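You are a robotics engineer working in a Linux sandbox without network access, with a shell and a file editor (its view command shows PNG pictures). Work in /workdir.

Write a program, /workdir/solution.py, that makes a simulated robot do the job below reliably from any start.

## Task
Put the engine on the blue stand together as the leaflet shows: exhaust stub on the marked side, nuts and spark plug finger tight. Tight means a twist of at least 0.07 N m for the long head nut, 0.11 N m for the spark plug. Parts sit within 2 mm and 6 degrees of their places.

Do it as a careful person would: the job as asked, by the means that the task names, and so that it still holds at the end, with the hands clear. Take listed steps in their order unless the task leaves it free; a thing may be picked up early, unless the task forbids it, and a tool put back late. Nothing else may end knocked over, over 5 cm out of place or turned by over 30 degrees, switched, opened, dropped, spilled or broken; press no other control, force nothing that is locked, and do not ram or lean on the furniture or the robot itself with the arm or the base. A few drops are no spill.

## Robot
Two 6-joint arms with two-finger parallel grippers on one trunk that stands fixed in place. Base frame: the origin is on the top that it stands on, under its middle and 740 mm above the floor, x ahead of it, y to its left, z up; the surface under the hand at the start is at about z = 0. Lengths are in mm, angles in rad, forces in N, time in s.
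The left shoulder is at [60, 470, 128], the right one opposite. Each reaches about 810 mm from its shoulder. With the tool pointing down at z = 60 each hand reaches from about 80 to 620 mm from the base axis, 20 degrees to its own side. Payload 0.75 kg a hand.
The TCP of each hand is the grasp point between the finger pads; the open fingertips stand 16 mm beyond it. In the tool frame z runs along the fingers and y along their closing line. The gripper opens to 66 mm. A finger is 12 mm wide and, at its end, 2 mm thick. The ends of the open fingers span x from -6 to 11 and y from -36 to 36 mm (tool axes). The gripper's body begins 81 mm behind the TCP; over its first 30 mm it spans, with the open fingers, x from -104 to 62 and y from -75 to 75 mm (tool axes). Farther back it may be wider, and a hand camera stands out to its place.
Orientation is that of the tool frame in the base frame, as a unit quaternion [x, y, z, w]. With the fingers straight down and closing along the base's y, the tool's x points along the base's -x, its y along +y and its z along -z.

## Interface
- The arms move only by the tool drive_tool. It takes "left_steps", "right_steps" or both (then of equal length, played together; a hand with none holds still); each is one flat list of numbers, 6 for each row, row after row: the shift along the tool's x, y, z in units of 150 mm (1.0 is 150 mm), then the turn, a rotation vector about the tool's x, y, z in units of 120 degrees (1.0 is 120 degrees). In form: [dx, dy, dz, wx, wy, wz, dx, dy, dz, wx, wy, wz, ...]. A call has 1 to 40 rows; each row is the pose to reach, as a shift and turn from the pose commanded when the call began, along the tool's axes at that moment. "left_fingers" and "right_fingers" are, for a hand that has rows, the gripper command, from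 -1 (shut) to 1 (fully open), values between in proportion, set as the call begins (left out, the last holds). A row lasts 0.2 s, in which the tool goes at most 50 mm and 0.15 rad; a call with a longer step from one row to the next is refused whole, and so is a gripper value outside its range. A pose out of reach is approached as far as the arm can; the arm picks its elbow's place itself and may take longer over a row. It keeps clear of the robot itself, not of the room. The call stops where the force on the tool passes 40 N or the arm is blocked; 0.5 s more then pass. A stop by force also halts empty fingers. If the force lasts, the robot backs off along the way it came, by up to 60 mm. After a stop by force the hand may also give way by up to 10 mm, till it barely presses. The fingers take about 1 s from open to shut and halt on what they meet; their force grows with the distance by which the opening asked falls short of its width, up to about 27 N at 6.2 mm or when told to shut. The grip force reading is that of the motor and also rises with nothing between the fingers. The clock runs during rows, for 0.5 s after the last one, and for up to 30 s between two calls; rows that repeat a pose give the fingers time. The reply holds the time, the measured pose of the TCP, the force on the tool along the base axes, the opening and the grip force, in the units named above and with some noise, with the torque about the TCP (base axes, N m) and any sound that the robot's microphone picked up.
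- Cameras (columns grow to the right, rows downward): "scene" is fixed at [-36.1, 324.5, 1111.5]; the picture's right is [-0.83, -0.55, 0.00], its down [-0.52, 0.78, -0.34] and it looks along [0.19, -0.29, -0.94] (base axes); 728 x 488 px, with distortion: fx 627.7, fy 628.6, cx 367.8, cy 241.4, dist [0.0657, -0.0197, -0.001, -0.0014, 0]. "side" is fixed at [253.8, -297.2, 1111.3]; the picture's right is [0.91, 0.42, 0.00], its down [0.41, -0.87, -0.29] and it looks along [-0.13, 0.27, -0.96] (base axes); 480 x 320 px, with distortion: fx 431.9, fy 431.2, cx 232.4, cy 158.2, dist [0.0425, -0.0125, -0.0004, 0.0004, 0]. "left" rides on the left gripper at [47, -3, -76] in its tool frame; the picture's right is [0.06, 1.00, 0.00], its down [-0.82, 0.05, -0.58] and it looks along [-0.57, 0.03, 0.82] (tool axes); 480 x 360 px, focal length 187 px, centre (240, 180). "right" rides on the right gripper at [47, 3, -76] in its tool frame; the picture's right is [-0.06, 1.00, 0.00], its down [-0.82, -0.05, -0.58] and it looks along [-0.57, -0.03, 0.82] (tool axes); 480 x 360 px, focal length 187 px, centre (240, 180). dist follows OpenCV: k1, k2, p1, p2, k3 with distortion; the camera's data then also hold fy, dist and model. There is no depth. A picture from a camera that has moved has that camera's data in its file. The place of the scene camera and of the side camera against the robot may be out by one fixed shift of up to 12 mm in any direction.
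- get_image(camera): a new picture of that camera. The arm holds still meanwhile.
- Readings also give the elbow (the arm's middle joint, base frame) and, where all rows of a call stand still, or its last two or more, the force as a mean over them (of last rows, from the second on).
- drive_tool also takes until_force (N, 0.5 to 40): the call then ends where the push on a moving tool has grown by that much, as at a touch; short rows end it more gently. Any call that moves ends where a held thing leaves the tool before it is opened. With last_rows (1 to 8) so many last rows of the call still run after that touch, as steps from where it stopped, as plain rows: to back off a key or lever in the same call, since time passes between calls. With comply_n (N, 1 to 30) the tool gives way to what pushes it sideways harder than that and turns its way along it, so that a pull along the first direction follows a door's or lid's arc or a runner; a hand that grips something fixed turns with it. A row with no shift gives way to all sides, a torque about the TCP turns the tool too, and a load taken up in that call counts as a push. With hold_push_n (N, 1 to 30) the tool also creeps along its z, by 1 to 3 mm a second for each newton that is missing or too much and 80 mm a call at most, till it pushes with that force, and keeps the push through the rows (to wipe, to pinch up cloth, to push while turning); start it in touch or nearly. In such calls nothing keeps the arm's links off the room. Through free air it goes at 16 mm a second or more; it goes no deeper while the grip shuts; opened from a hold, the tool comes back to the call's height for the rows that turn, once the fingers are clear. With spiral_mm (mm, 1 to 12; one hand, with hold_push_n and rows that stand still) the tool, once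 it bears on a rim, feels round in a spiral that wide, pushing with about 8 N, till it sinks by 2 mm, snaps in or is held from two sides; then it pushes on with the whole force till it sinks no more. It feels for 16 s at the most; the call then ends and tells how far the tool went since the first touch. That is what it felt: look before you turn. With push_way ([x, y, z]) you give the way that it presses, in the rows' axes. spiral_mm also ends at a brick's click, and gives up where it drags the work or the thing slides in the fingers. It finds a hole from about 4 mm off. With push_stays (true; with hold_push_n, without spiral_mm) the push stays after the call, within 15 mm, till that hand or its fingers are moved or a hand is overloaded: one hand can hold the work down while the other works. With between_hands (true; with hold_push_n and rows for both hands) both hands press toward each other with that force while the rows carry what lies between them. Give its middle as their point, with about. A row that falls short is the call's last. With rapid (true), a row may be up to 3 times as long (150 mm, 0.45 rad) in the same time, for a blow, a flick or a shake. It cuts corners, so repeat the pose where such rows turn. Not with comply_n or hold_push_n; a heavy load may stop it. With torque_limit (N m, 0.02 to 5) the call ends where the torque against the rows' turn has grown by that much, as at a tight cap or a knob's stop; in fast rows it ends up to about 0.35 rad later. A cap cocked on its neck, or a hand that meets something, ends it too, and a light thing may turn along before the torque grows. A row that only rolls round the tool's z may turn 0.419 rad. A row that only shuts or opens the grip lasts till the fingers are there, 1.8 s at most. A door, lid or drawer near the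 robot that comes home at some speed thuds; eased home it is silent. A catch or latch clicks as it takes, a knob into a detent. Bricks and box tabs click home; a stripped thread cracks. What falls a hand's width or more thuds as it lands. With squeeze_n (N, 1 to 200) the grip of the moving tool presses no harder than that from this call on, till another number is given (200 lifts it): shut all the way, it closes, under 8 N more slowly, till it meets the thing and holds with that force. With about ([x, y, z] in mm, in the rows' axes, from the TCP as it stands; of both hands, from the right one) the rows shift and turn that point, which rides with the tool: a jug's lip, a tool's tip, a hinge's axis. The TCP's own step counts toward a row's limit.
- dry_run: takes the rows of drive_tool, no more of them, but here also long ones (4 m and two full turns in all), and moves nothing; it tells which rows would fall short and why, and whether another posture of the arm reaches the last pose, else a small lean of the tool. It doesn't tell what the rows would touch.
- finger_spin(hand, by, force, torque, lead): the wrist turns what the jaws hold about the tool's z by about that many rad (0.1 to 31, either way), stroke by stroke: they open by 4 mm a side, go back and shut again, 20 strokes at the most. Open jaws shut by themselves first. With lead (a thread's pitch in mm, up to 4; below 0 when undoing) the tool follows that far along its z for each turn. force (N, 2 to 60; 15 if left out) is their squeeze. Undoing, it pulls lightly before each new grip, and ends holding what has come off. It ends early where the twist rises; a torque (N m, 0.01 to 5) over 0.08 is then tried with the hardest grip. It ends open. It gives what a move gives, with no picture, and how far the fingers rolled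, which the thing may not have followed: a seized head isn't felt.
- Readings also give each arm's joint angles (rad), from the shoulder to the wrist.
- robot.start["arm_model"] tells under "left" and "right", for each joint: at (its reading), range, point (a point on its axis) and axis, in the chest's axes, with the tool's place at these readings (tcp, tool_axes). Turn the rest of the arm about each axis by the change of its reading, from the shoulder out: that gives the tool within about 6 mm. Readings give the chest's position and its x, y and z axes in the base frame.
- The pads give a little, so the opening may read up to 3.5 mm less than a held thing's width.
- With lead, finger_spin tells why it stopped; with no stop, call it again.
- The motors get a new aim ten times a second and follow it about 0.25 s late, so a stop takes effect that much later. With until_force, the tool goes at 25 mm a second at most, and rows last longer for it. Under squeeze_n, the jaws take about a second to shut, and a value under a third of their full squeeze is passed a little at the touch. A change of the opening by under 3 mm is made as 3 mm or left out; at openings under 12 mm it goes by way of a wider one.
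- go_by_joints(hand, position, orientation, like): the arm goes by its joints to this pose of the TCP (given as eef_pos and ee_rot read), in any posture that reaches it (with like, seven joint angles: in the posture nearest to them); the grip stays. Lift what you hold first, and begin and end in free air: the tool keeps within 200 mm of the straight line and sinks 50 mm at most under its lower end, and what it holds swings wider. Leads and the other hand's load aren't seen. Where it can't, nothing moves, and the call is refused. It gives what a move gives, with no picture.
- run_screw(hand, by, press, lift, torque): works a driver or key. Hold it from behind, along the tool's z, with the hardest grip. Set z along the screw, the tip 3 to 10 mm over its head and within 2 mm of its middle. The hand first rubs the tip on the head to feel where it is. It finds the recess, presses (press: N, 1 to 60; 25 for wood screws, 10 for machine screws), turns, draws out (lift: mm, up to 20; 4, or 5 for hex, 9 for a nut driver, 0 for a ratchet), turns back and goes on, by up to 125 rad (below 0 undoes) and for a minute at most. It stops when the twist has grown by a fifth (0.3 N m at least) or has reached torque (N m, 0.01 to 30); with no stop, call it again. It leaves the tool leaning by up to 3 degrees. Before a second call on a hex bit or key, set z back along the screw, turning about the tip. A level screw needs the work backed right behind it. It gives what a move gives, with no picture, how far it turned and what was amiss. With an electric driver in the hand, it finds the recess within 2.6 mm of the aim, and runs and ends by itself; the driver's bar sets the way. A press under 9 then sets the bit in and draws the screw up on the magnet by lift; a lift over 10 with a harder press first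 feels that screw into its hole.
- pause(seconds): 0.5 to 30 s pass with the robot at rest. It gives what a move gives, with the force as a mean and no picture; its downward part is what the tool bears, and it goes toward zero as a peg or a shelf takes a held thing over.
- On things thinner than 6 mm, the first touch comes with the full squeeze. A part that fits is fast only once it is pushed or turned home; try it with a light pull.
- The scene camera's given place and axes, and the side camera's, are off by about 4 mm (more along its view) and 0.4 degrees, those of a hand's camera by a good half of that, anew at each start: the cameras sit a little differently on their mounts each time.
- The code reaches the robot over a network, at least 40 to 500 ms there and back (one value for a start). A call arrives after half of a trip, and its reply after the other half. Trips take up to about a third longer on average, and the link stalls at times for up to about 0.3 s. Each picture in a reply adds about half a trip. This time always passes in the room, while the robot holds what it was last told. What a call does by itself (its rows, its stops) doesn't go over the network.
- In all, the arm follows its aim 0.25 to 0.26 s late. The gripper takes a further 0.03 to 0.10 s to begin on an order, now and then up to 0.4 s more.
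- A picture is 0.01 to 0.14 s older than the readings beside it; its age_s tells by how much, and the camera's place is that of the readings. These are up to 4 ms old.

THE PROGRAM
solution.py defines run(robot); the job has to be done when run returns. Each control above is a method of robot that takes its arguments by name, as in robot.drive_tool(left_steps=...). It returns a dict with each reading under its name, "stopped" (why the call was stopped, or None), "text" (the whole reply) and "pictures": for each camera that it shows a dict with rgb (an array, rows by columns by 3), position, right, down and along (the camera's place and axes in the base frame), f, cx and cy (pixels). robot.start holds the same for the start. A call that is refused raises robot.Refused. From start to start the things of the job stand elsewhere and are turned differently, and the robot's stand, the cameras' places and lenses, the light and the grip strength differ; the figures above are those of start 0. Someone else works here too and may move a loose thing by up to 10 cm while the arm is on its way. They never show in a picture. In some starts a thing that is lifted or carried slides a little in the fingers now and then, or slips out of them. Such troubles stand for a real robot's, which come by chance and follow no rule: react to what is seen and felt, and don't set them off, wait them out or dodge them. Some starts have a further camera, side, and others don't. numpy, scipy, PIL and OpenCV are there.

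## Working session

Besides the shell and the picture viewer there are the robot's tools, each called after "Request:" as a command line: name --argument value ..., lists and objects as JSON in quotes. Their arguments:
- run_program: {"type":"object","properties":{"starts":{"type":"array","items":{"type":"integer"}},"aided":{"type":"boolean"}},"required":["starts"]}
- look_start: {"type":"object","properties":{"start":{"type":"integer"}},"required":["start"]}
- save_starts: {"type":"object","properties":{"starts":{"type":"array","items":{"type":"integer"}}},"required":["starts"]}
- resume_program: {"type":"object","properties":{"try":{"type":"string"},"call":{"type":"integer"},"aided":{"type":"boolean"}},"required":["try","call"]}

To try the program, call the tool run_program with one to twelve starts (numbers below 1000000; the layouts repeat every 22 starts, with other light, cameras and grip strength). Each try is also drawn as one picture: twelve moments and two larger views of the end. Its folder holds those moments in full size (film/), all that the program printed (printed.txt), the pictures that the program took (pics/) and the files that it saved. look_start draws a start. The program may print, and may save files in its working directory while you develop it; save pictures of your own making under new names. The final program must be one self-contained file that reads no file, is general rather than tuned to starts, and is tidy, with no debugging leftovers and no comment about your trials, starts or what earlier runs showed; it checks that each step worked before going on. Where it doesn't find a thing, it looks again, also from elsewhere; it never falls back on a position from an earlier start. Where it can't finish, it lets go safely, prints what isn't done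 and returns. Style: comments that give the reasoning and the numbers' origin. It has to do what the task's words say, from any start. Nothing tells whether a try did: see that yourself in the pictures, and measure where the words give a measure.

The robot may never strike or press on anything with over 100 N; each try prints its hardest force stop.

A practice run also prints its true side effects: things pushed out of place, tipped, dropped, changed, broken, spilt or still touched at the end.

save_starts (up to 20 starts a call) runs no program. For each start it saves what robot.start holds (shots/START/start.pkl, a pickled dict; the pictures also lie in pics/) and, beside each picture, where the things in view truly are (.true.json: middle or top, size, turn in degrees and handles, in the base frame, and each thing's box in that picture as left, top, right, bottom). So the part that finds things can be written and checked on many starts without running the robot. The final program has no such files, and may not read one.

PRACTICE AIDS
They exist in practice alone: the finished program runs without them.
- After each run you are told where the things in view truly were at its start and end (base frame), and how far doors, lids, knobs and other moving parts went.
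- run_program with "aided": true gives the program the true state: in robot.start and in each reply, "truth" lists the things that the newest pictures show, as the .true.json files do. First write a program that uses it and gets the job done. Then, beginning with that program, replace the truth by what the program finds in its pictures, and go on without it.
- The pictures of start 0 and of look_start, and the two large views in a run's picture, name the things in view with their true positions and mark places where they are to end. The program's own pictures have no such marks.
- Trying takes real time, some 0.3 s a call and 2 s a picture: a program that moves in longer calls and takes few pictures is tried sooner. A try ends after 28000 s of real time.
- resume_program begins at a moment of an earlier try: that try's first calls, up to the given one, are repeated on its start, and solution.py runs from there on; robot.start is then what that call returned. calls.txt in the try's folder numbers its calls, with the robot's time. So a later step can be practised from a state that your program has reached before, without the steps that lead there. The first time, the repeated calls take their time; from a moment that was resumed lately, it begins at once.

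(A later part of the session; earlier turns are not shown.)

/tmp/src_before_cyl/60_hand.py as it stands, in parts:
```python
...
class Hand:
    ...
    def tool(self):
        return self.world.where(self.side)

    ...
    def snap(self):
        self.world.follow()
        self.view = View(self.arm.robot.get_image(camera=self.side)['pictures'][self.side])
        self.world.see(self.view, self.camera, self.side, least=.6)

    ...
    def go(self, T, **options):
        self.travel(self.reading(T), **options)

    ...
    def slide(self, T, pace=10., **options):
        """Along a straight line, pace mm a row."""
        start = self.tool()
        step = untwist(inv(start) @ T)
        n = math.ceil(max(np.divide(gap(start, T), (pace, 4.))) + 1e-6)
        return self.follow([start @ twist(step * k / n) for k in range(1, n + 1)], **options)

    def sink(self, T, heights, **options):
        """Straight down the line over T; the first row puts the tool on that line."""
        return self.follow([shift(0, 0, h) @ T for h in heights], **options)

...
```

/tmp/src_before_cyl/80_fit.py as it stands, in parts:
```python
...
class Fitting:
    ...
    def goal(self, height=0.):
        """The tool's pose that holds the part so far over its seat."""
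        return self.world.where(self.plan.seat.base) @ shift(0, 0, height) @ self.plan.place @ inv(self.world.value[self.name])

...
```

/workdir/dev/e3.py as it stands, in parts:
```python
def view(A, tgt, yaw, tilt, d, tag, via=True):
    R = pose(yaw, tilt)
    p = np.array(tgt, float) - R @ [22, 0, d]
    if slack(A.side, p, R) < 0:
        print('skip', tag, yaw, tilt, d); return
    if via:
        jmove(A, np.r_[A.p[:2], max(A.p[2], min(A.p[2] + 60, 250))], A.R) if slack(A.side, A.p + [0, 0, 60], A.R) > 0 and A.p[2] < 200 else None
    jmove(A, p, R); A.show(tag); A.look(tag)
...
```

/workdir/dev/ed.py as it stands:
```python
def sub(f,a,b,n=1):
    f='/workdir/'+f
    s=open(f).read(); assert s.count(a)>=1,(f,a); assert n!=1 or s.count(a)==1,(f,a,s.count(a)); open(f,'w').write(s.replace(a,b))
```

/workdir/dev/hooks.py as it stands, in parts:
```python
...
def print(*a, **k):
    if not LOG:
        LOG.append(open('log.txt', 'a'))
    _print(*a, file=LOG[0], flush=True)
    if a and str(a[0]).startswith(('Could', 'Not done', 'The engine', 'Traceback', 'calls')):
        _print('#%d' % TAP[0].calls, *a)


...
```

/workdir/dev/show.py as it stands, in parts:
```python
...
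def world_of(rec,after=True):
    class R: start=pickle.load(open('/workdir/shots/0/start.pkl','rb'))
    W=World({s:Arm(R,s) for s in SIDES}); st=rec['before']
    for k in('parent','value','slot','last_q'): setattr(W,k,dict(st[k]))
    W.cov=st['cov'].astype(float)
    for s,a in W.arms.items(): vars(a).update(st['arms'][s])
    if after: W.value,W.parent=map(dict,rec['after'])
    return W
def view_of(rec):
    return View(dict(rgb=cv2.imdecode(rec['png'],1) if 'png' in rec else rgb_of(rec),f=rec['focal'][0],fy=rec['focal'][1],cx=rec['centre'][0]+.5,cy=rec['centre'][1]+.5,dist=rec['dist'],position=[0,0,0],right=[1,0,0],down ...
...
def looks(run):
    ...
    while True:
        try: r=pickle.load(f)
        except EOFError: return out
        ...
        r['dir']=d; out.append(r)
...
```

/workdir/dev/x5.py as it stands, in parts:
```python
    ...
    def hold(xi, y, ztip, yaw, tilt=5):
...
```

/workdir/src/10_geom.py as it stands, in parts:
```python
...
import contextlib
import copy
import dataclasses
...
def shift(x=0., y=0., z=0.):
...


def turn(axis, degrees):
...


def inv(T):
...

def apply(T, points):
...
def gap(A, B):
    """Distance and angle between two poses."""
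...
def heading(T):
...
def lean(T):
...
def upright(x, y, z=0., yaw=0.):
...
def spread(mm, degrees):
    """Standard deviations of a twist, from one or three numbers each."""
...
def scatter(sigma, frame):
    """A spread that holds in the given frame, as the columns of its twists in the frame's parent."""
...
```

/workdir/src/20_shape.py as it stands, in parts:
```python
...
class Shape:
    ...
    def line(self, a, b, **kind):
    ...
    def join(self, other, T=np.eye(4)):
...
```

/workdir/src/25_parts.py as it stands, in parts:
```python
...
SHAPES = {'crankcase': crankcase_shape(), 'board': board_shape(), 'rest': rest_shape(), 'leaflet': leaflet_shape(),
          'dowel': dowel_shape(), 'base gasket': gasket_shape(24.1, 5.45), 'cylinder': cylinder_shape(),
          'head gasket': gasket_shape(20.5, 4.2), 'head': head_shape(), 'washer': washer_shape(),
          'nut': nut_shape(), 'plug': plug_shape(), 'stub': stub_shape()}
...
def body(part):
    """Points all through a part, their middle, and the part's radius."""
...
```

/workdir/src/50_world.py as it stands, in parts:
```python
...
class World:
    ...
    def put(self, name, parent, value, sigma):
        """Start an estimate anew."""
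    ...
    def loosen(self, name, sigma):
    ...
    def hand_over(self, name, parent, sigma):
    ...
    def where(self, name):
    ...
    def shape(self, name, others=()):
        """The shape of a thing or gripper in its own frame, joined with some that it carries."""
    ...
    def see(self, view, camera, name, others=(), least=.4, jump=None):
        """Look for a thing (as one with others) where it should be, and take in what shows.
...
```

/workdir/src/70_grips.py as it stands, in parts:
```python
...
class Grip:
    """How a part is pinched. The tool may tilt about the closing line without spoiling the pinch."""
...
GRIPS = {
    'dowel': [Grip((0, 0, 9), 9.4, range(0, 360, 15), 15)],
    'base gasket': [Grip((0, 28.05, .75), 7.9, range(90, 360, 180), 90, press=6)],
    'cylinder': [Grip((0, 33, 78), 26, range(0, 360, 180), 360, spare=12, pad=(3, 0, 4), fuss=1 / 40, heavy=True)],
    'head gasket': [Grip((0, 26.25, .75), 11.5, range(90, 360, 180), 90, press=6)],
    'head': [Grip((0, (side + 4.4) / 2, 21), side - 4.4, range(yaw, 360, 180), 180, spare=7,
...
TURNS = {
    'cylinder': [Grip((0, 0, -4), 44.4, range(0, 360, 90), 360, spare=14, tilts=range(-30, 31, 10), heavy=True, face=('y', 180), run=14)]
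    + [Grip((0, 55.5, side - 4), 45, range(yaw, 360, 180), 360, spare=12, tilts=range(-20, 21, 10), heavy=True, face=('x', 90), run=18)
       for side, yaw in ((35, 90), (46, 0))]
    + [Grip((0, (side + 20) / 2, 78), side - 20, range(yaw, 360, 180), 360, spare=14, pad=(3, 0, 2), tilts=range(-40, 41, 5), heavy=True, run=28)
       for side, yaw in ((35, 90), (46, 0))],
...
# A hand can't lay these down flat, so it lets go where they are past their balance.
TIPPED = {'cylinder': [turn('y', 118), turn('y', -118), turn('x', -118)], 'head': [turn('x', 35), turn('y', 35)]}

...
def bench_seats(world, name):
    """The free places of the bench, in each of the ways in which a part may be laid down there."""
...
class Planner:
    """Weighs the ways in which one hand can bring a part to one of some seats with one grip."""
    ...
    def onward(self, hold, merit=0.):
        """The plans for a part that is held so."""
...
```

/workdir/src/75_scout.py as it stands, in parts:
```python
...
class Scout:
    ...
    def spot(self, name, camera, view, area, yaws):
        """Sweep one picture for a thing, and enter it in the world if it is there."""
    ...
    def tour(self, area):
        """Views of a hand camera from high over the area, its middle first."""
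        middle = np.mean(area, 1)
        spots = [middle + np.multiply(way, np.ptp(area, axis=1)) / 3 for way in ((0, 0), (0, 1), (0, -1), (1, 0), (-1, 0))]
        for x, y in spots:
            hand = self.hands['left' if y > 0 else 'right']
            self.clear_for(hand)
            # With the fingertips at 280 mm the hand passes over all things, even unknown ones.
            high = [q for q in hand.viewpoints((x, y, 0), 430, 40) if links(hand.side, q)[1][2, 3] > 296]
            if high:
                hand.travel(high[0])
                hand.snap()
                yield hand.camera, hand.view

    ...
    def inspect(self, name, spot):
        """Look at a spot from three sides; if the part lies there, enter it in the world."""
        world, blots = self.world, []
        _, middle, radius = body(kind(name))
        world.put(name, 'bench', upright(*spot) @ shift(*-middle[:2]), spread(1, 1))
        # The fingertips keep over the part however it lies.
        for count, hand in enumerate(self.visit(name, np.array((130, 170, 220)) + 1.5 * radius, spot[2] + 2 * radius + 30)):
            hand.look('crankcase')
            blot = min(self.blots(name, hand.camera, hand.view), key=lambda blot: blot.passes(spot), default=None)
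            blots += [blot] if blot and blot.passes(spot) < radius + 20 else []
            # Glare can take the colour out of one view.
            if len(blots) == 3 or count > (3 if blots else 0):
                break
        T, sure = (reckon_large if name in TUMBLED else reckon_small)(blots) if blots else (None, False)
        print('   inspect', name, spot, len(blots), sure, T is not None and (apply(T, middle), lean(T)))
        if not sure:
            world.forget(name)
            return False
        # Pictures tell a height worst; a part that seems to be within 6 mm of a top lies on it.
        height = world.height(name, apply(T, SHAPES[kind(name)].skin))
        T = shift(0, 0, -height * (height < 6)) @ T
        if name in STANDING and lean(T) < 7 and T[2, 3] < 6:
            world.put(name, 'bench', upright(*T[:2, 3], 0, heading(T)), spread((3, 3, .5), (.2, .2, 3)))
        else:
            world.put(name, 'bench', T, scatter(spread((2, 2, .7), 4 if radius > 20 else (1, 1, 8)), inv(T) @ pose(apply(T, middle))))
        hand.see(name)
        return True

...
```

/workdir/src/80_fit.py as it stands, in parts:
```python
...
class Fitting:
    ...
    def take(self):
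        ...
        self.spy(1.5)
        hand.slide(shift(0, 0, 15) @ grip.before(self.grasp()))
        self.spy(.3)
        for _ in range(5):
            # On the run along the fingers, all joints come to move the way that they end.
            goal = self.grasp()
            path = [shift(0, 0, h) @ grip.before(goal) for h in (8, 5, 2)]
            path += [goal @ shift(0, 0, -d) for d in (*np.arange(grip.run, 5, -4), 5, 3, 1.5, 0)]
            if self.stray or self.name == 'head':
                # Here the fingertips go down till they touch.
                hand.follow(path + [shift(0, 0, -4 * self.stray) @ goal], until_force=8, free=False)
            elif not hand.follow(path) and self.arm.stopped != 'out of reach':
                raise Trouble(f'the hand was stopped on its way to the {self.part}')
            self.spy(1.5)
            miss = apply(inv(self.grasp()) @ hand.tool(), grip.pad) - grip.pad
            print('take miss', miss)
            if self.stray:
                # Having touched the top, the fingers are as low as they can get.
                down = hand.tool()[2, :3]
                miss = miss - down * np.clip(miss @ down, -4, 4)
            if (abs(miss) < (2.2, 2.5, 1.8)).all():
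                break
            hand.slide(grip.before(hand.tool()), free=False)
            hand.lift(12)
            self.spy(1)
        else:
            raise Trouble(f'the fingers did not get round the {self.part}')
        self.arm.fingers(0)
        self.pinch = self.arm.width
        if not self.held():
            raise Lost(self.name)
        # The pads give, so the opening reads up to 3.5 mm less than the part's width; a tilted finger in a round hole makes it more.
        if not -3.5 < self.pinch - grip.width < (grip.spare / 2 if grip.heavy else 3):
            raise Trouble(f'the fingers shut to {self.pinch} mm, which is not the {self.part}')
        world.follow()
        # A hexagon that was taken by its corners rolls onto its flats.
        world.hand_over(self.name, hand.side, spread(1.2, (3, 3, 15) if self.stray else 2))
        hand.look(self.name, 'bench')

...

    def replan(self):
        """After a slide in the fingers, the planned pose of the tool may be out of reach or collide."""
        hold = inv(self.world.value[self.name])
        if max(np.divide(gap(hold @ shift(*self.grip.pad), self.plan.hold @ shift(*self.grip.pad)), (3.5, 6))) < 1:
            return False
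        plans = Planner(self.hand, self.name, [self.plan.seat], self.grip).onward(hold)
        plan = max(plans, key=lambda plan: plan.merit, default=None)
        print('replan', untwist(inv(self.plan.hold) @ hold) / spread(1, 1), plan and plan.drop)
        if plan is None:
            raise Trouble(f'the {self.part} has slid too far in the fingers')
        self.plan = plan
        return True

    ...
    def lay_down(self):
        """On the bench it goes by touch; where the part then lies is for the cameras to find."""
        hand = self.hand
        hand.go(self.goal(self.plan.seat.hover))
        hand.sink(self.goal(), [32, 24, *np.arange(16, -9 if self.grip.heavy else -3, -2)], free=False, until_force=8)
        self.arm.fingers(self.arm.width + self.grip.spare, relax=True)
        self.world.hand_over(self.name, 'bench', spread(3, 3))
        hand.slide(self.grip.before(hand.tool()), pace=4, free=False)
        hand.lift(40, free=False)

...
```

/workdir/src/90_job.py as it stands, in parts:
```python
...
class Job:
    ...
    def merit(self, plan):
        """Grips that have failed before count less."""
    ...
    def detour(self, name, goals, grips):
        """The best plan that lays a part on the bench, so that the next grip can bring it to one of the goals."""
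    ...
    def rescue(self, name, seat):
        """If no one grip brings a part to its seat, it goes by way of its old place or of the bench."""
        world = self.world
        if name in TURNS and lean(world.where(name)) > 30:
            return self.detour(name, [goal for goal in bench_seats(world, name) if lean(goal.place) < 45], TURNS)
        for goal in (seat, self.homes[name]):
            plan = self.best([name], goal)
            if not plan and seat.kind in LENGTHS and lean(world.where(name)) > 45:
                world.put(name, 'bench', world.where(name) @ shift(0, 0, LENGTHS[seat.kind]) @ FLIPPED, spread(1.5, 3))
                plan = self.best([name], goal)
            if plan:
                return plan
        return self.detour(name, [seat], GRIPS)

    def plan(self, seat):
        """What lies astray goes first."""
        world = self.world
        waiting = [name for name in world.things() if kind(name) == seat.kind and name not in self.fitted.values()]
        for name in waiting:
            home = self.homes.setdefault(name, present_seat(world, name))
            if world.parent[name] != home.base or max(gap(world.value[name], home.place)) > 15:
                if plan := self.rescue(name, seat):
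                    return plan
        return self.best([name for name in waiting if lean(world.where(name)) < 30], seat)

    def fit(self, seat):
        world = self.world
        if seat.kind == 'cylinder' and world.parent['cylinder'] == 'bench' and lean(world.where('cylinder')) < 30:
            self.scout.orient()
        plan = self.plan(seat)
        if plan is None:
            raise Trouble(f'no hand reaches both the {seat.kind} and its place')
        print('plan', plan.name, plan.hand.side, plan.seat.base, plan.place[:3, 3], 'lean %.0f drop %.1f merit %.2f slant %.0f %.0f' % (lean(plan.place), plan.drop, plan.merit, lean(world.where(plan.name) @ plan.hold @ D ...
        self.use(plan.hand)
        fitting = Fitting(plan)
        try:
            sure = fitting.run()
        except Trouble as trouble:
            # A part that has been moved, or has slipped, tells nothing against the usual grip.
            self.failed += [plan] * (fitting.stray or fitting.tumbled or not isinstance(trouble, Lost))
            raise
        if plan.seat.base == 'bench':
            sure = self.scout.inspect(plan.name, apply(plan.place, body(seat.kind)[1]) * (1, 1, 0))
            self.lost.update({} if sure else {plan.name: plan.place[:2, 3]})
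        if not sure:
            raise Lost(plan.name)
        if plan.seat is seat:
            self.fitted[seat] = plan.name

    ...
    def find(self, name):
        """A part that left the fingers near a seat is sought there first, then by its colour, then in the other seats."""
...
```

```bash
cd /workdir; sed -n 150,345p runs/035_start202/log.txt | cut -c1-200 | grep -v "^ *File\|^    [a-z]"
```

```text
== risen cylinder 25.4 [ 356.41 -203.88   83.09] lean 89 truth ([357.0, -210.0, 84.0], 'tilt', 90, 'yaw', -163.0, 'z', [32.0, 135.0], 'back', 0) call 93
   #95 t331 r n36 by [12.1  34.86 10.79] miss [-1.8  -2.76 -0.79] dq [-0.12 -0.13  0.35 -0.    0.4   0.18] F [ 0.7  0.1 -3. ]
== hovering cylinder 25.4 [ 347.64 -183.02   78.37] lean 1 truth ([347.0, -186.0, 78.0], 'tilt', 1, 'yaw', 29.0, 'z', [39.0, 117.0], 'back', 0) call 96
   #97 t333 r n1 by [2.1  2.84 0.57] miss [-0.2  -1.14 -1.77] dq [-0.04  0.17  0.13 -0.14  0.07 -0.01] F [-2.3 -2.9 -5. ]
   #98 drive_tool: {'until_force': 8} stopped in row 13 (right hand): the force on the tool changed by as much as was asked; the commanded pose now lies on the row's line, as far along as the tool got
   #98 t337 r n15 by [ -0.14   1.49 -46.26] miss [-1.36  1.21  7.76] dq [ 0.09 -0.78 -0.49  0.39  1.06 -0.35] F [1.4 0.8 2.2]
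   #99 t338 r fingers 39.4 -> 39.5 force 0.1 moved [-1.   0.4 -0.1]
   #100 t341 r n8 by [ 0.5  -0.47 28.01] miss [-1.2   0.07 -0.31] dq [ 0.11  0.12 -0.1   0.03  0.39 -0.16] F [ 0.3  0.8 -2.7]
   #101 t343 r n5 by [ 0.22 -0.2  40.02] miss [-0.82 -0.8   0.58] dq [-0.13 -0.03 -0.07  0.25  0.41 -0.15] F [-0.2 -0.7 -2.4]
   #102 t346 r n4 by [-36.36   5.45  56.51] miss [-0.44  1.85 -2.11] dq [ 0.17  0.69 -0.48  0.16  0.54 -0.34] F [2.9 1.9 1. ]
   #103 see r crankcase 0.75 moved [ 0.53 -1.06 -1.29 -0.22 -0.04 -0.02]
   #104 t350 r n9 by [75.05 18.8  -3.06] miss [-0.55 -0.1   2.66] dq [-0.16 -0.35  0.05  0.46 -0.01 -0.28] F [-4.2 -3.9 -2.1]
   #105 see r crankcase 0.59 moved [ 0.26  0.66  0.45  0.11 -0.05 -0.02]
   #106 t355 r n18 by [-56.71  53.35   0.47] miss [0.01 0.15 0.63] dq [ 0.06 -0.23  0.22 -0.11 -0.3   0.04] F [2.6 4.7 0.5]
   #107 see r crankcase 0.70 moved [ 1.02  0.32 -0.18  0.02 -0.14 -0.1 ]
   reckon edges 0.80 [(662, np.float64(0.8), 0), (662, np.float64(0.8), 0), (661, np.float64(0.8), 0), (656, np.float64(0.8), 0), (650, np.float64(0.8), 0)]
   inspect cylinder [ 350. -180.    0.] 3 True (array([ 348.51, -178.95,   40.42]), 0.4025571552288801)
   #107 see r cylinder 0.93 moved [ 0.05 -0.3   0.78 -0.06 -0.04 -0.01]
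== inspected cylinder True [ 348.87 -178.86   39.21] lean 0 truth ([348.0, -182.0, 39.0], 'tilt', 0, 'yaw', 30.0, 'z', [0.0, 78.0], 'back', 0) call 107
== mark fit cylinder 3 call 107 t 355.3 real 1204 cpu 231 21:52:10
   #108 t380 r n10 by [  47.28 -134.23  -74.01] miss [ 0.82 -1.87  0.81] dq [-0.11 -0.26  0.05 -0.42 -0.14  0.18] F [4.1 1.5 0.2]
   #109 see r cylinder 0.80 moved [-1.04 -0.45 -1.22 -0.22  0.13  0.03]
   #109 see r stub 0.31 moved [0. 0. 0. 0. 0. 0.]
   stub 0 [np.float64(0.31271297608706444), 0.0]
   #110 t383 r n8 by [-45.48 -64.88  12.79] miss [-0.02  0.88 -1.09] dq [ 0.23  0.23 -0.07 -0.11 -0.07  0.17] F [3.  0.8 1.1]
   #111 see r cylinder 0.80 moved [-2.25  0.68 -1.57 -0.05  0.15  0.16]
   #111 see r stub 0.41 moved [-0.1   0.04 -0.22 -0.01 -0.08 -0.01]
   stub 0 [np.float64(0.4088923577012193), 0.0]
   #112 t386 r n7 by [28.62 88.8  -3.59] miss [-0.32 -0.4  -0.81] dq [ 0.01  0.12 -0.01 -0.09  0.16  0.02] F [-1.5 -2.1 -0.7]
   #113 see r cylinder 0.88 moved [-0.2   0.15 -0.17  0.03  0.07 -0.02]
   #113 see r stub 0.22 moved [0. 0. 0. 0. 0. 0.]
   stub 0 [np.float64(0.4088923577012193), 0.0]
   #115 t396 r n37 by [-48.83 150.63  -1.48] miss [0.73 0.27 1.18] dq [-0.12  0.01 -0.35  0.14  0.09 -0.23] F [-2.1 -4.5 -0.2]
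   #116 see r cylinder 0.80 moved [-0.61 -1.18  0.93  0.09 -0.06 -0.11]
   #116 see r stub 0.10 moved [0. 0. 0. 0. 0. 0.]
   stub 1 [np.float64(0.4088923577012193), np.float64(0.10470250469664326)]
   #117 t400 r n11 by [-16.01 -36.     5.47] miss [0.11 0.3  1.73] dq [-0.09 -0.04 -0.33  0.23  0.29 -0.14] F [2.5 4.5 0.5]
   #118 see r cylinder 0.85 moved [ 1.09  1.15  0.26  0.15 -0.09 -0.1 ]
   #118 see r stub 0.07 moved [0. 0. 0. 0. 0. 0.]
   stub 1 [np.float64(0.4088923577012193), np.float64(0.10470250469664326)]
   #121 t412 r n44 by [ 48.11   7.58 -12.29] miss [-0.61  1.12 -0.81] dq [ 0.15  0.24 -0.26  0.01  0.1   0.06] F [-3.  -1.9 -1.2]
   #122 see r cylinder 0.87 moved [-0.32  0.7   0.25  0.02 -0.02  0.25]
   #122 see r stub 0.01 moved [0. 0. 0. 0. 0. 0.]
   stub 1 [np.float64(0.4088923577012193), np.float64(0.10470250469664326)]
plan cylinder right crankcase [ 0.    0.   -9.75] lean 0 drop 0.0 merit 3.12 slant 25 25 (0, 33, 78)
   #123 t414 r fingers 38.0 -> 39.5 force 0.0 moved [ 0.2 -0.  -0.1]
   #125 t422 r n31 by [-21.88 -30.5   36.77] miss [ 1.28 -1.1   1.63] dq [-0.12 -0.29  0.07 -0.25 -0.15  0.02] F [5.1 4.6 0.6]
   #126 see r cylinder 0.91 moved [-0.57 -1.27  0.27 -0.03 -0.    0.12]
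   #127 t425 r n7 by [ -1.15  -0.51 -66.47] miss [-0.35  0.21 -0.83] dq [ 0.07 -0.16  0.36 -0.05 -0.44 -0.06] F [0.6 1.1 1. ]
   #128 see r cylinder 0.91 moved [ 0.16  0.5   0.01 -0.11 -0.01  0.07]
   #129 t429 r n8 by [ -2.39  -1.16 -20.61] miss [0.39 0.36 0.31] dq [ 0.05  0.18 -0.35 -0.12  0.29 -0.05] F [4.  3.3 0.1]
   #130 see r cylinder 0.83 moved [ 0.1   0.28 -0.23 -0.07 -0.03 -0.02]
take miss [-0.14 -0.28 -0.68]
   #131 t431 r fingers 0.0 -> 27.2 force 23.0 moved [ 0.3 -0.1  0.5]
   #132 see r cylinder 0.82 moved [-0.33  0.04  0.1  -0.14 -0.1  -0.55]
== taken cylinder pinch 27.2 [ 348.19 -178.     39.32] lean 0 truth ([347.0, -183.0, 39.0], 'tilt', 0, 'yaw', 29.0, 'z', [0.0, 78.0], 'back', 0) call 132
   #133 t434 r n5 by [-0.07  0.23 39.96] miss [-0.23  0.57 -4.06] dq [ 0.05  0.37  0.21  0.05 -0.37 -0.43] F [-0.4 -0.8 -6.3]
   #134 see r crankcase 0.55 moved [-1.02 -0.64  0.43 -0.08  0.23  0.09]
   #134 see r cylinder 0.85 moved [-11.74   2.29  -2.27   2.15   7.93  -1.68]
replan [ 1.53  0.48 -3.22  2.99 -7.93 -1.27] None
== risen cylinder 26.1 [ 342.69 -179.6    72.18] lean 8 truth ([340.0, -184.0, 74.0], 'tilt', 8, 'yaw', 28.0, 'z', [28.0, 119.0], 'back', 0) call 135
   #136 t439 r n2 by [-0.67 -0.18 -3.04] miss [-0.63  0.88 -3.56] dq [-0.07  0.48 -0.02  0.46 -0.09  0.23] F [ 4.9  4.1 -4.1]
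== hovering cylinder 26.1 [ 347.22 -176.97   65.54] lean 1 truth ([346.0, -182.0, 66.0], 'tilt', 1, 'yaw', 30.0, 'z', [26.0, 106.0], 'back', 0) call 137
   #138 t442 r n1 by [ 0.92 -0.73  3.58] miss [-0.52 -0.57 -0.78] dq [ 0.01 -0.28  0.58 -0.02 -0.51 -0.15] F [ 2.9  3.3 -4.3]
   #139 drive_tool: {'until_force': 8} stopped in row 14 (right hand): the force on the tool changed by as much as was asked; the commanded pose now lies on the row's line, as far along as the tool go
   #139 t446 r n15 by [  0.53   0.51 -37.2 ] miss [-0.43  0.59  8.  ] dq [ 0.13 -0.2  -1.19 -0.06  1.74 -0.13] F [-0.1 -0.8 -1.2]
   #140 t447 r fingers 38.1 -> 38.1 force 0.1 moved [-0.7 -1.3  0.5]
   #141 t448 r n2 by [1.62 1.45 6.65] miss [-1.92 -2.15 -2.75] dq [ 0.04 -0.07  0.77 -0.07 -0.21  0.06] F [-3.2 -2.8 -0.6]
   #142 t450 r n5 by [-0.06  0.12 39.98] miss [-0.84 -1.42  0.62] dq [-0.02 -0.12  0.15 -0.05  0.3  -0.02] F [-0.2 -0.6 -2.1]
Could not put on a cylinder: the cylinder is not where it was.
== trouble Lost('the cylinder is not where it was') call 142   File "solution.py", line 2475, in fit
    ~~~~~~~~~~~~~^^

   #145 t452 r fingers 38.1 -> 38.1 force 0.1 moved [-0.8 -1.1  1. ]
== mark find cylinder call 145 t 451.9 real 1314 cpu 241 21:54:00
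   #146 t455 r n11 by [  24.9 -298.   189.8] miss [0.  4.1 1.5] dq [ 1.21  0.48 -0.79 -0.67  0.83  0.31] F [3.1 0.3 1.9]
   blot cylinder scene camera [ 369.3  -182.04    0.  ]
   #149 t461 r n9 by [ -11.2   240.69 -118.03] miss [ 1.3  -1.09 -1.77] dq [-0.34  0.31 -0.09  0.19  0.15  0.03] F [1.1 0.2 1.8]
   #150 see r crankcase 0.74 moved [ 0.6   1.11  1.31  0.22 -0.08 -0.06]
   #151 t465 r n9 by [33.35 74.72  0.11] miss [ 1.05 -2.22  1.39] dq [-0.23 -0.5   0.57 -0.1  -0.34 -0.19] F [-2.9 -3.1 -1.2]
   #152 see r crankcase 0.19 moved [0. 0. 0. 0. 0. 0.]
   #154 t472 r n21 by [ 25.43 -83.72  -5.75] miss [ 1.67 -0.88  1.15] dq [-0.15 -0.13 -0.07 -0.14 -0.23 -0.21] F [3.9 2.3 2.2]
   #155 see r crankcase 0.00 moved [0. 0. 0. 0. 0. 0.]
   reckon edges 0.78 [(781, np.float64(0.78), 1), (780, np.float64(0.78), 1), (779, np.float64(0.78), 1), (779, np.float64(0.78), 1), (765, np.float64(0.76), 1)]
   inspect cylinder [ 369.3  -182.04    0.  ] 3 True (array([ 342.96, -170.82,   38.35]), 0.8467254992629323)
   #155 see r cylinder 0.96 moved [ 0.64 -1.46 -0.42  0.04 -0.05  0.07]
== inspected cylinder True [ 342.29 -170.14   38.87] lean 0 truth ([347.0, -182.0, 39.0], 'tilt', 0, 'yaw', 30.0, 'z', [0.0, 78.0], 'back', 0) call 155
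== found cylinder bench [ 342.29 -170.14   38.87] lean 0 truth ([347.0, -182.0, 39.0], 'tilt', 0, 'yaw', 30.0, 'z', [0.0, 78.0], 'back', 0) call 155
== mark fit cylinder 3 call 155 t 472.1 real 1375 cpu 266 21:55:01
   #156 t495 r n6 by [-98.28  93.05 -56.85] miss [-2.12  0.75  0.55] dq [ 0.32 -0.33  0.37 -0.05 -0.3  -0.01] F [ 2.5  3.3 -0.2]
   #157 see r cylinder 0.08 moved [0. 0. 0. 0. 0. 0.]
   #157 see r stub 0.04 moved [0. 0. 0. 0. 0. 0.]
   stub 0 [np.float64(0.042413777197473024), 0.0]
   #158 t499 r n12 by [17.32 34.97 -7.19] miss [-0.12  0.33 -2.31] dq [ 0.06 -0.07  0.55  0.03 -0.56 -0.01] F [-3.2 -6.2 -1.6]
   #159 see r cylinder 0.24 moved [0. 0. 0. 0. 0. 0.]
   #159 see r stub 0.05 moved [0. 0. 0. 0. 0. 0.]
   stub 0 [np.float64(0.0454087040650679), 0.0]
   #160 t505 r n17 by [ 35.11 -63.02  -4.19] miss [ 1.19 -0.68 -0.31] dq [-0.14  0.04 -0.02 -0.07 -0.08  0.02] F [4.2 3.1 0.3]
   #161 see r cylinder 0.10 moved [0. 0. 0. 0. 0. 0.]
   #161 see r stub 0.06 moved [0. 0. 0. 0. 0. 0.]
   stub 0 [np.float64(0.0550953146546381), 0.0]
   #163 t513 r n26 by [  28.37 -109.12   -0.6 ] miss [ 0.73 -0.58  0.  ] dq [-0.09 -0.04  0.03 -0.05 -0.16 -0.34] F [ 3.6  1.6 -0.6]
   #164 see r cylinder 0.14 moved [0. 0. 0. 0. 0. 0.]
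   #164 see r stub 0.26 moved [0. 0. 0. 0. 0. 0.]
   stub 1 [np.float64(0.0550953146546381), np.float64(0.25863032862917673)]
   #165 t516 r n8 by [-45.44 -65.94  13.4 ] miss [ 0.74  0.04 -0.7 ] dq [ 0.05  0.18 -0.06 -0.01 -0.16 -0.09] F [2.1 0.7 0.1]
   #166 see r cylinder 0.12 moved [0. 0. 0. 0. 0. 0.]
   #166 see r stub 0.24 moved [0. 0. 0. 0. 0. 0.]
   stub 1 [np.float64(0.0550953146546381), np.float64(0.25863032862917673)]
   #167 t520 r n7 by [27.96 89.25 -3.87] miss [ 0.94 -0.85  1.17] dq [-0.17  0.02 -0.26 -0.03  0.29  0.27] F [-2.6 -2.6 -1.2]
   #168 see r cylinder 0.10 moved [0. 0. 0. 0. 0. 0.]
   #168 see r stub 0.32 moved [0. 0. 0. 0. 0. 0.]
   stub 1 [np.float64(0.0550953146546381), np.float64(0.32404839773436744)]
plan cylinder right crankcase [ 0.    0.   -9.75] lean 0 drop 0.0 merit 3.12 slant 25 25 (0, 33, 78)
   #169 t522 r fingers 38.0 -> 38.1 force 0.0 moved [0.4 0.2 0.3]
   #170 t526 r n15 by [-39.45  92.36  28.39] miss [0.15 0.74 0.21] dq [ 0.08 -0.3   0.3  -0.09 -0.58 -0.  ] F [-4.7 -4.7 -1.4]
   #171 see r cylinder 0.13 moved [0. 0. 0. 0. 0. 0.]
Could not put on a cylinder: the cylinder is not where it was.
== trouble Lost('the cylinder is not where it was') call 171   File "solution.py", line 2827, in take
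    _take(self)
    ~~~~~^^^^^^
    ~~~~~~~~^^^^^

   #174 t530 r fingers 38.1 -> 38.1 force 0.0 moved [-0.2 -0.2  0.3]
== mark find cylinder call 174 t 529.5 real 1425 cpu 272 21:55:51
   #175 t533 r n11 by [  21.1 -302.9  153.1] miss [ 0.3 -1.8 -1.4] dq [-0.42 -0.05  0.33  0.11 -0.29 -0.5 ] F [2.4 0.  2.4]
   blot cylinder scene camera [ 354.22 -271.82    0.  ]
   #178 t539 r n7 by [ -32.63  166.39 -114.22] miss [-0.07  0.71  1.32] dq [-0.13  0.26 -0.57  0.43  0.63 -0.36] F [3.6 1.4 1.8]
   #179 see r crankcase 0.85 moved [ 0.08  0.46  0.68  0.09 -0.02 -0.01]
   #180 t542 r n7 by [80.21 10.4  -6.31] miss [-1.91  0.5   0.51] dq [ 0.23 -0.49  0.58 -0.08 -0.35  0.13] F [-4.1 -1.6 -2.1]
   #181 see r crankcase 0.88 moved [ 0.04  0.14  0.16  0.03 -0.01 -0.  ]
   #182 t547 r n18 by [-54.17  52.35   2.48] miss [0.37 0.05 1.32] dq [-0.06 -0.16 -0.08  0.05 -0.08  0.1 ] F [3.5 3.3 1. ]
   #183 see r crankcase 0.70 moved [ 0.93 -0.27 -0.71 -0.09 -0.09 -0.08]
   reckon edges 0.80 [(687, np.float64(0.79), 1), (685, np.float64(0.79), 1), (684, np.float64(0.79), 1), (675, np.float64(0.79), 1), (674, np.float64(0.79), 1)]
   inspect cylinder [ 354.22 -271.82    0.  ] 3 True (array([ 328.09, -258.13,   38.13]), 0.9075926432426961)
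   #183 see r cylinder 0.91 moved [-2.11 -0.99 -0.23 -0.    0.02 -0.05]
== inspected cylinder True [ 329.01 -256.92   38.92] lean 0 truth ([332.0, -270.0, 39.0], 'tilt', 0, 'yaw', 31.0, 'z', [0.0, 78.0], 'back', 0) call 183
== found cylinder bench [ 329.01 -256.92   38.92] lean 0 truth ([332.0, -270.0, 39.0], 'tilt', 0, 'yaw', 31.0, 'z', [0.0, 78.0], 'back', 0) call 183
== mark fit cylinder 3 call 183 t 547.3 real 1481 cpu 297 21:56:47
   #185 t577 r n26 by [-73.55  30.11 -66.65] miss [0.25 0.19 0.25] dq [-0.03  0.01 -0.08  0.01  0.02 -0.17] F [1.4 3.5 0.6]
   #186 see r cylinder 0.82 moved [-0.5  -0.9  -0.06 -0.07  0.06  0.04]
   #186 see r stub 0.07 moved [0. 0. 0. 0. 0. 0.]
   stub 0 [np.float64(0.06735023548908473), 0.0]
   #187 t580 r n11 by [37.77 13.49 -1.89] miss [ 1.43  1.81 -0.51] dq [-0.18  0.33 -0.58  0.31 -0.02 -0.26] F [-2.5 -3.6 -1. ]
   #188 see r cylinder 0.81 moved [-0.3  -0.76 -0.04 -0.03  0.    0.01]
   #188 see r stub 0.09 moved [0. 0. 0. 0. 0. 0.]
   stub 0 [np.float64(0.08735907251059272), 0.0]
   #190 t588 r n26 by [-18.66 -55.35   3.38] miss [-1.14 -0.25  0.52] dq [-0.03 -0.25  0.14  0.3   0.04 -0.1 ] F [ 1.6  2.6 -0.2]
   #191 see r cylinder 0.91 moved [ 0.67 -0.05 -0.13 -0.02 -0.06 -0.1 ]
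   #191 see r stub 0.05 moved [0. 0. 0. 0. 0. 0.]
   stub 0 [np.float64(0.08735907251059272), 0.0]
   #192 t593 r n16 by [  80.58 -116.43  -10.29] miss [0.02 0.03 0.09] dq [ 0.18 -0.17  0.07 -0.3  -0.23  0.33] F [-3.7 -0.2 -0.3]
   #193 see r cylinder 0.86 moved [-0.85 -0.48 -0.45 -0.13  0.02 -0.32]
   #193 see r stub 0.31 moved [0. 0. 0. 0. 0. 0.]
   stub 1 [np.float64(0.08735907251059272), np.float64(0.30838722584981487)]
   #194 t597 r n7 by [-29.55  -4.05  -1.37] miss [ 0.05 -0.15 -0.13] dq [ 0.04 -0.02  0.01 -0.11 -0.07 -0.42] F [ 3.4 -0.1  0.1]
   #195 see r cylinder 0.78 moved [-0.74 -0.04 -0.81 -0.04  0.18  0.25]
   #195 see r stub 0.20 moved [0. 0. 0. 0. 0. 0.]
   stub 1 [np.float64(0.08735907251059272), np.float64(0.30838722584981487)]
   #196 t600 r n10 by [25.89 48.71 11.75] miss [ 1.11 -0.71 -0.05] dq [-0.11  0.12 -0.13 -0.14  0.02 -0.03] F [-2.7 -2.2 -1.3]
   #197 see r cylinder 0.91 moved [ 0.12 -0.13 -0.34 -0.02 -0.01  0.04]
   #197 see r stub 0.16 moved [0. 0. 0. 0. 0. 0.]
   stub 1 [np.float64(0.08735907251059272), np.float64(0.30838722584981487)]
plan cylinder right crankcase [ 0.    0.   -9.75] lean 0 drop 0.0 merit 3.12 slant 25 25 (0, 33, 78)
   #198 t602 r fingers 38.0 -> 38.1 force 0.1 moved [0.3 0.1 0.2]
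   #199 t604 r n5 by [-52.05  68.56  27.24] miss [-0.05  1.44  0.86] dq [ 0.08  0.   -0.23  0.18  0.01  0.37] F [-2.2 -2.3 -1.7]
   #200 see r cylinder 0.90 moved [ 0.01 -0.92  0.31 -0.04 -0.02  0.12]
   #201 t608 r n7 by [  0.44  -2.44 -65.29] miss [ 0.66 -0.06 -0.21] dq [-0.03  0.04 -0.04 -0.08 -0.08 -0.5 ] F [0.2 1.  1.2]
   #202 see r cylinder 0.92 moved [ 0.31  0.52  0.46 -0.06 -0.05  0.06]
   #203 t611 r n8 by [ -3.35  -0.85 -20.78] miss [ 1.05 -0.35  0.38] dq [-0.18  0.1  -0.22  0.05  0.17 -0.06] F [ 0.3 -0.3  2.2]
   #204 see r cylinder 0.82 moved [-0.03 -0.04  0.04 -0.07 -0.01  0.08]
take miss [-0.57 -0.89 -0.79]
   #205 t613 r fingers 0.0 -> 28.0 force 22.7 moved [-0.6 -0.1 -1.6]
   #206 see r cylinder 0.82 moved [ 0.23  0.14 -0.02 -0.3  -0.24 -0.02]
== taken cylinder pinch 28.0 [ 333.58 -265.14   38.67] lean 1 truth ([332.0, -269.0, 39.0], 'tilt', 0, 'yaw', 31.0, 'z', [0.0, 78.0], 'back', 0) call 206
   #207 t617 r n5 by [-0.02  0.06 39.97] miss [-0.08  0.24 -2.57] dq [ 0.04  0.37  0.05 -0.01 -0.12 -0.34] F [-0.3  0.4 -7.1]
   #208 see r crankcase 0.05 moved [0. 0. 0. 0. 0. 0.]
   #208 see r cylinder 0.84 moved [-14.74   3.05  -2.86   2.99   9.81  -2.67]
replan [ 1.42  0.57 -1.89  3.4  -9.61 -1.16] None
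== risen cylinder 26.2 [ 325.96 -268.61   72.46] lean 10 truth ([324.0, -272.0, 74.0], 'tilt', 10, 'yaw', 28.0, 'z', [27.0, 120.0], 'back', 0) call 209
   #210 t622 r n2 by [-0.77  0.58 -4.15] miss [-0.93 -0.28 -1.25] dq [ 0.   -0.    0.28  0.12 -0.17  0.19] F [ 3.   3.3 -4.5]
== hovering cylinder 26.2 [ 332.42 -265.91   67.38] lean 0 truth ([330.0, -270.0, 68.0], 'tilt', 0, 'yaw', 30.0, 'z', [28.0, 107.0], 'back', 0) call 211
   #212 t625 r n1 by [0.89 0.3  1.14] miss [-0.89 -0.4   0.56] dq [ 0.02 -0.03 -0.02  0.06  0.31  0.18] F [-0.4  0.  -6.4]
   #213 drive_tool: {'until_force': 8} stopped in row 13 (right hand): the force on the tool changed by as much as was asked; the commanded pose now lies on the row's line, as far along as the tool go
   #213 t629 r n15 by [  0.82   0.51 -38.56] miss [-0.82  0.49  7.86] dq [ 0.17 -0.63 -0.7  -0.02  1.42 -0.35] F [2.5 1.9 1.5]
   #214 t630 r fingers 38.1 -> 38.1 force 0.1 moved [-0.5 -0.5  0.2]
   #215 t631 r n2 by [1.39 1.34 6.73] miss [-0.99 -1.84  0.47] dq [-0.05  0.    0.03 -0.09  0.55 -0.03] F [ 1.  -0.6 -2.7]
```

```bash
cd /workdir; cat > dev/piv.py <<'E'
from show import *
import copy
for run,call,tr in (('35/209',94,64),('35/209',98,24),('35/201',154,72),('35/201',157,16),('35/207',95,48),('35/216',72,55),('35/216',75,13),('35/218',113,97),('35/218',116,43),('35/202',93,90),('35/213',97,0),('35/217',218,112),('35/218',87,119),('35/201',64,121)):
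    recs=[r for r in looks(run) if r['call']==call]
    if not recs: print(run,call,'none'); continue
    rec=recs[0]; v=view_of(rec); c=rec['camera']; out=[]
    for mm,deg,jump in ((.5,3,(5,25,5)),(2,15,None),(1,8,(5,25,5))):
        W=world_of(rec); hold=inv(W.value['cylinder'])
        pinch=hold@shift(3,0,4)
        W.loosen('cylinder',scatter(spread(mm,(deg/3,deg,deg/3)),pinch))
        t=time.time(); s=W.see(v,c,'cylinder',jump=None if jump is None else scatter(spread(2,jump),pinch))
        out.append('%.2f lean %3.0f'%(s,lean(W.where('cylinder'))))
    best=[]
    for a in range(-40,41,10):
        W=world_of(rec); hold=inv(W.value['cylinder']); pinch=hold@shift(3,0,4)
        W.value['cylinder']=W.value['cylinder']@pinch@turn('y',a)@inv(pinch)
        W.loosen('cylinder',scatter(spread(1.5,(2,5,2)),pinch))
        s=W.see(v,c,'cylinder'); best.append((round(s,2),round(lean(W.where('cylinder')))))
    print(run,call,'true',tr,'|',' | '.join(out),'|',sorted(best)[::-1][:2],flush=True)
E
cd dev; sed -i 's/^import copy/import copy,time/' piv.py; timeout 550 python3 piv.py
```

```text
35/209 94 true 64 | 0.29 lean  90 | 0.48 lean  57 | 0.14 lean  90 | [(np.float64(0.61), 65), (np.float64(0.59), 66)]
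35/209 98 true 24 | 0.18 lean   1 | 0.25 lean   1 | 0.18 lean   1 | [(np.float64(0.71), 25), (np.float64(0.71), 25)]
35/201 154 true 72 | 0.14 lean  89 | 0.39 lean  89 | 0.15 lean  89 | [(np.float64(0.53), 73), (np.float64(0.53), 73)]
35/201 157 true 16 | 0.10 lean   1 | 0.34 lean   1 | 0.40 lean  20 | [(np.float64(0.79), 16), (np.float64(0.79), 16)]
35/207 95 true 48 | 0.62 lean  44 | 0.61 lean  44 | 0.62 lean  44 | [(np.float64(0.43), 66), (np.float64(0.41), 67)]
35/216 72 true 55 | 0.60 lean  54 | 0.60 lean  55 | 0.62 lean  55 | [(np.float64(0.62), 55), (np.float64(0.57), 55)]
35/216 75 true 13 | 0.60 lean  14 | 0.55 lean  15 | 0.83 lean  13 | [(np.float64(0.83), 13), (np.float64(0.83), 13)]
35/218 113 true 97 | 0.58 lean  97 | 0.69 lean  97 | 0.68 lean  97 | [(np.float64(0.68), 97), (np.float64(0.68), 97)]
```

```bash
cd /workdir; cat > /tmp/e1.py <<'E'
from ed import sub
sub('src/70_grips.py', "[turn('y', 118), turn('y', -118), turn('x', -118)]", "[turn('y', 112), turn('y', -112), turn('x', -112)]")
sub('src/70_grips.py', """    + [Grip((0, 55.5, side - 4), 45, range(yaw, 360, 180), 360, spare=12, tilts=range(-20, 21, 10), heavy=True, face=('x', 90), run=18)
       for side, yaw in ((35, 90), (46, 0))]
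""", """    + [Grip((0, 55.5, level), 45, yaws, 360, spare=12, tilts=range(-most, most + 1, 10), heavy=True, face=('x', 90), run=18)
       for level, yaws, most in ((35, range(90, 360, 180), 0), (42, range(180, 360, 180), 20))]
""")
sub('src/80_fit.py', """            if self.stray or self.name == 'head':""", """            if self.stray or self.tumbled or self.name == 'head':""")
sub('src/80_fit.py', """            if (abs(miss) < (2.2, 2.5, 1.8)).all():""", """            if (abs(miss) < np.add((2.2, 2.5, 1.8), self.tumbled)).all():""")
sub('src/80_fit.py', """(grip.spare / 2 if grip.heavy else 3)""", """(grip.spare / 2 if grip.heavy else 3) + 3 * self.tumbled""")
sub('src/80_fit.py', """        plans = Planner(self.hand, self.name, [self.plan.seat], self.grip).onward(hold)
        plan = max(plans, key=lambda plan: plan.merit, default=None)
""", """        plans = list(Planner(self.hand, self.name, [self.plan.seat], self.grip).onward(hold))
        if not plans and self.plan.seat.base == 'bench':
            plans = Planner(self.hand, self.name, bench_seats(self.world, self.name), self.grip).onward(hold)
        plan = max(plans, key=lambda plan: plan.merit, default=None)
""")
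sub('src/80_fit.py', """    def replan(self):""", """    def watch_swing(self):
        \"\"\"A heavy part that is held off its middle may swing far about the closing line.\"\"\"
        world, hand = self.world, self.hand
        hand.snap()
        mount, pinch = world.value[hand.camera], inv(world.value[self.name]) @ shift(*self.grip.pad)
        ways, covers = scatter(spread(1.5, (2, 5, 2)), pinch), world.covers(hand.camera, [self.name])
        swings = [inv(mount) @ shift(*self.grip.pad) @ turn('y', angle) @ inv(pinch) for angle in range(-50, 51, 10)]
        T, share, _ = max((hand.view.find(world.shape(self.name), T, ways @ ways.T, covers) for T in swings), key=lambda fit: fit[1])
        print('swing', share, lean(world.where(self.name)), lean(hand.tool() @ mount @ T))
        if share > .5:
            world.put(self.name, hand.side, mount @ T, spread(1, 1))

    def replan(self):""")
sub('src/80_fit.py', """        hand = self.hand
        hand.go(self.goal(self.plan.seat.hover))
        hand.sink(self.goal(), [32, 24, *np.arange(16, -9 if self.grip.heavy else -3, -2)], free=False, until_force=8)
""", """        world, hand = self.world, self.hand
        # If there is no way to the place, it is set down where it hangs.
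        with contextlib.suppress(Trouble):
            for _ in range(1 + self.grip.heavy):
                if self.grip.heavy:
                    self.watch_swing()
                    self.replan()
                hand.go(self.goal(self.plan.seat.hover))
        height = world.height(self.name, apply(world.where(self.name), SHAPES[self.part].skin))
        heights = [*np.arange(height - 8, 17, -8), *np.arange(min(16, height), -9 if self.grip.heavy else -3, -2)]
        hand.sink(shift(0, 0, -height) @ hand.tool(), heights, free=False, until_force=8)
""")
sub('src/80_fit.py', """        self.world.hand_over(self.name, 'bench', spread(3, 3))
        hand.slide(self.grip.before""", """        world.hand_over(self.name, 'bench', spread(3, 3))
        hand.slide(self.grip.before""")
sub('src/90_job.py', """            self.failed += [plan] * (fitting.stray or fitting.tumbled or not isinstance(trouble, Lost))
""", """            if fitting.stray or fitting.tumbled or fitting.plan.seat is fitting.origin or not isinstance(trouble, Lost):
                self.failed.append(plan)
""")
sub('src/90_job.py', """            sure = self.scout.inspect(plan.name, apply(plan.place, body(seat.kind)[1]) * (1, 1, 0))
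            self.lost.update({} if sure else {plan.name: plan.place[:2, 3]})
""", """            spot = apply(world.where(plan.name), body(seat.kind)[1]) * (1, 1, 0)
            if not (sure := self.scout.inspect(plan.name, spot)):
                self.lost[plan.name] = spot[:2]
""")
sub('src/90_job.py', """            if plan:
                return plan
        return self.detour(name, [seat], GRIPS)
""", """            if plan and self.merit(plan) == plan.merit:
                return plan
        return self.detour(name, [seat], GRIPS) or self.best([name], seat)
""")
sub('src/90_job.py', """            if world.parent[name] != home.base or max(gap(world.value[name], home.place)) > 15:
""", """            if world.parent[name] != home.base or max(gap(world.value[name], home.place)) > 15 or name in TURNS and self.failures[seat] > 1:
""")
sub('src/75_scout.py', """upright(*T[:2, 3], 0, heading(T)), spread((3, 3, .5), (.2, .2, 3)))
        else:""", """upright(*T[:2, 3], 0, heading(T)), spread((7, 7, .5), (.2, .2, 3)))
        else:""")
sub('src/75_scout.py', """scatter(spread((2, 2, .7), 4 if radius > 20 else (1, 1, 8)), inv(T)""", """scatter(spread((5, 5, .7), 4) if radius > 20 else spread((2, 2, .7), (1, 1, 8)), inv(T)""")
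E
PYTHONPATH=dev python3 /tmp/e1.py; cat src/40_arm.py | sed -n 60,181p
```

```text
    return np.stack([untwist(links(side, q + step)[1] @ back) / 1e-3 for step in np.eye(6) * 1e-3], 1)


class Arm:
    """One arm as its motors know it.

    A joint comes to rest at its aim, plus a sag, less its friction in the way
    that it last moved. The rows count from the robot's own aim, which it never
    tells and which a stop changes. A Kalman filter learns all three from each
    move through free air.
    """

    # In degrees, from stepping the joints to and fro: the mean sag, how far it varies with the posture,
    # and how the joints scatter from call to call.
    SAG = np.array([0, .95, .6, 0, 0, 0])
    SAG_SPREAD = np.array([.15, .25, .25, .15, .2, .2])
    SCATTER = np.array([.1, .12, .16, .15, .17, .17])

    def __init__(self, robot, side):
        self.robot, self.side, self.squeeze = robot, side, 200
        self.read(robot.start)
        self.sag, self.friction = self.SAG, np.array([.3, .5, .42, .12, .1, .25])
        self.doubt = np.diag(np.r_[self.SAG_SPREAD, [.1] * 6, [0] * 6] ** 2)
        self.halt(.3)

    def read(self, reply):
        def get(name):
            return reply[self.side + '_' + name]
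        self.reply, self.stopped = reply, reply['stopped'] or 'out of reach' in reply['text'] and 'out of reach'
        tool = pose(get('eef_pos'), Rotation.from_quat(get('ee_rot')).as_matrix())
        self.q, self.width, self.force = joints(self.side, tool), get('grip_width'), np.array(get('contact_force'))
        self.twist = float(tool[:3, 2] @ get('torque'))

    def aim_for(self, q):
        return q - burden(q) * (self.sag - self.friction * self.way)

    def halt(self, degrees=.8):
        """A stop moves the robot's own aim to about where the arm is."""
        self.way, self.odd = np.zeros(6), False
        self.aim = self.aim_for(self.q)
        self.doubt[12:] = self.doubt[:, 12:] = 0
        self.distrust(degrees)

    def distrust(self, degrees):
        ways = jacobian(self.side, self.q) * degrees
        self.doubt[12:, 12:] += ways @ ways.T

    def send(self, aims, **options):
        """Drive through the aims, 20 rows a call so that no turn nears half a circle."""
        aims = np.vstack([paced(self.side, step, 45, 8) for step in zip([self.aim, *aims], aims)])
        for k in range(0, len(aims), 20):
            back = inv(links(self.side, self.aim)[1])
            rows = [untwist(back @ links(self.side, a)[1]) / spread(150, 120) for a in aims[k:k + 20]]
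            self.read(self.robot.drive_tool(**{self.side + '_steps': np.ravel(rows).tolist()}, **options))
            self.aim = aims[k:k + 20][-1]
            if self.stopped:
                self.halt()
                return False
        return True

    def drive(self, rows, dwell=1, free=True, **options):
        """Follow rows of joint readings; free says that nothing is expected to hold the arm back."""
        start, passed, aims = self.q, self.q, []
        for row in rows:
            # A joint changes its way once it has to go back by more than the readings' grain.
            moves = abs(row - passed) > .05
            self.way = np.where(moves, np.sign(row - passed), self.way)
            passed = np.where(moves, row, passed)
            aims.append(self.aim_for(row))
        done = self.send(np.array(aims + aims[-1:] * dwell), **options)
        if done and free:
            self.learn(rows[-1], abs(rows[-1] - start).max())
        return done

    def learn(self, goal, travel):
        keep = math.exp(-.02 - travel / 100)
        self.sag = self.SAG + keep * (self.sag - self.SAG)
        self.doubt[:6] *= keep
        self.doubt[:, :6] *= keep
        self.doubt[:12, :12] += np.diag(np.r_[(1 - keep ** 2) * self.SAG_SPREAD ** 2, [min(.04, .002 * travel) ** 2] * 6])
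        load, miss = burden(goal), self.q - self.aim - burden(goal) * (self.sag - self.friction * self.way)
        H = np.hstack([np.diag(load), np.diag(-load * self.way), np.linalg.inv(jacobian(self.side, self.aim))])
        # Near the stretched elbow, half a millimetre of reach is a large turn of three joints.
        stretch = np.array([0, .06, .12, 0, .06, 0]) / math.sin(math.radians(goal[2] - ELBOW_BEND) / 2)
        noise = np.diag(self.SCATTER ** 2 + stretch ** 2 + (self.way == 0) * (load * self.friction) ** 2)
        if miss @ np.linalg.solve(H @ self.doubt @ H.T + noise, miss) > 40:
            # Once, on a short way, the hand may have met something; else the robot's aim lies elsewhere.
            if travel < 15 and not self.odd:
                self.odd = True
                return
            self.distrust(abs(miss).max() / 2)
        gain = self.doubt @ H.T @ np.linalg.inv(H @ self.doubt @ H.T + noise)
        step, self.doubt, self.odd = gain @ miss, self.doubt - gain @ H @ self.doubt, False
        self.doubt = (self.doubt + self.doubt.T) / 2
        self.sag, self.friction = self.sag + step[:6], np.clip(self.friction + step[6:12], 0, 1.2)
        self.aim = self.aim + H[:, 12:] @ step[12:]

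    def gripping(self):
        return self.reply[self.side + '_grasp_force'] > 5

    def fingers(self, width, relax=False, squeeze=200):
        """The command runs from -1 (shut) to 1 (66 mm); a squeeze of 200 N means no limit.

        With relax, the joints drop their lead against friction, which would make them creep when shaken.
        """
        options = {self.side + '_fingers': float(np.clip(width / 33 - 1, -1, 1))}
        if squeeze != self.squeeze:
            options['squeeze_n'] = self.squeeze = squeeze
        if relax:
            self.way = np.zeros(6)
        self.send([self.aim_for(self.q) if relax else self.aim], **options)

    def roll(self, degrees, pace=23., **options):
        """Turn the tool about its own z with the last joint alone, which may go 24 degrees a row."""
        steps = np.linspace(0, degrees, 1 + math.ceil(abs(degrees) / pace))[1:]
        rows = [(0, 0, 0, 0, 0, step / 120) for step in [*steps, degrees]]
        before, sign = self.q[5], SIDES[self.side]
        self.read(self.robot.drive_tool(**{self.side + '_steps': np.ravel(rows).tolist()}, **options))
        self.way[5], self.aim = np.sign(degrees) * sign, self.aim + np.eye(6)[5] * degrees * sign
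        if self.stopped:
            self.halt()
        return (self.q[5] - before) * sign
```

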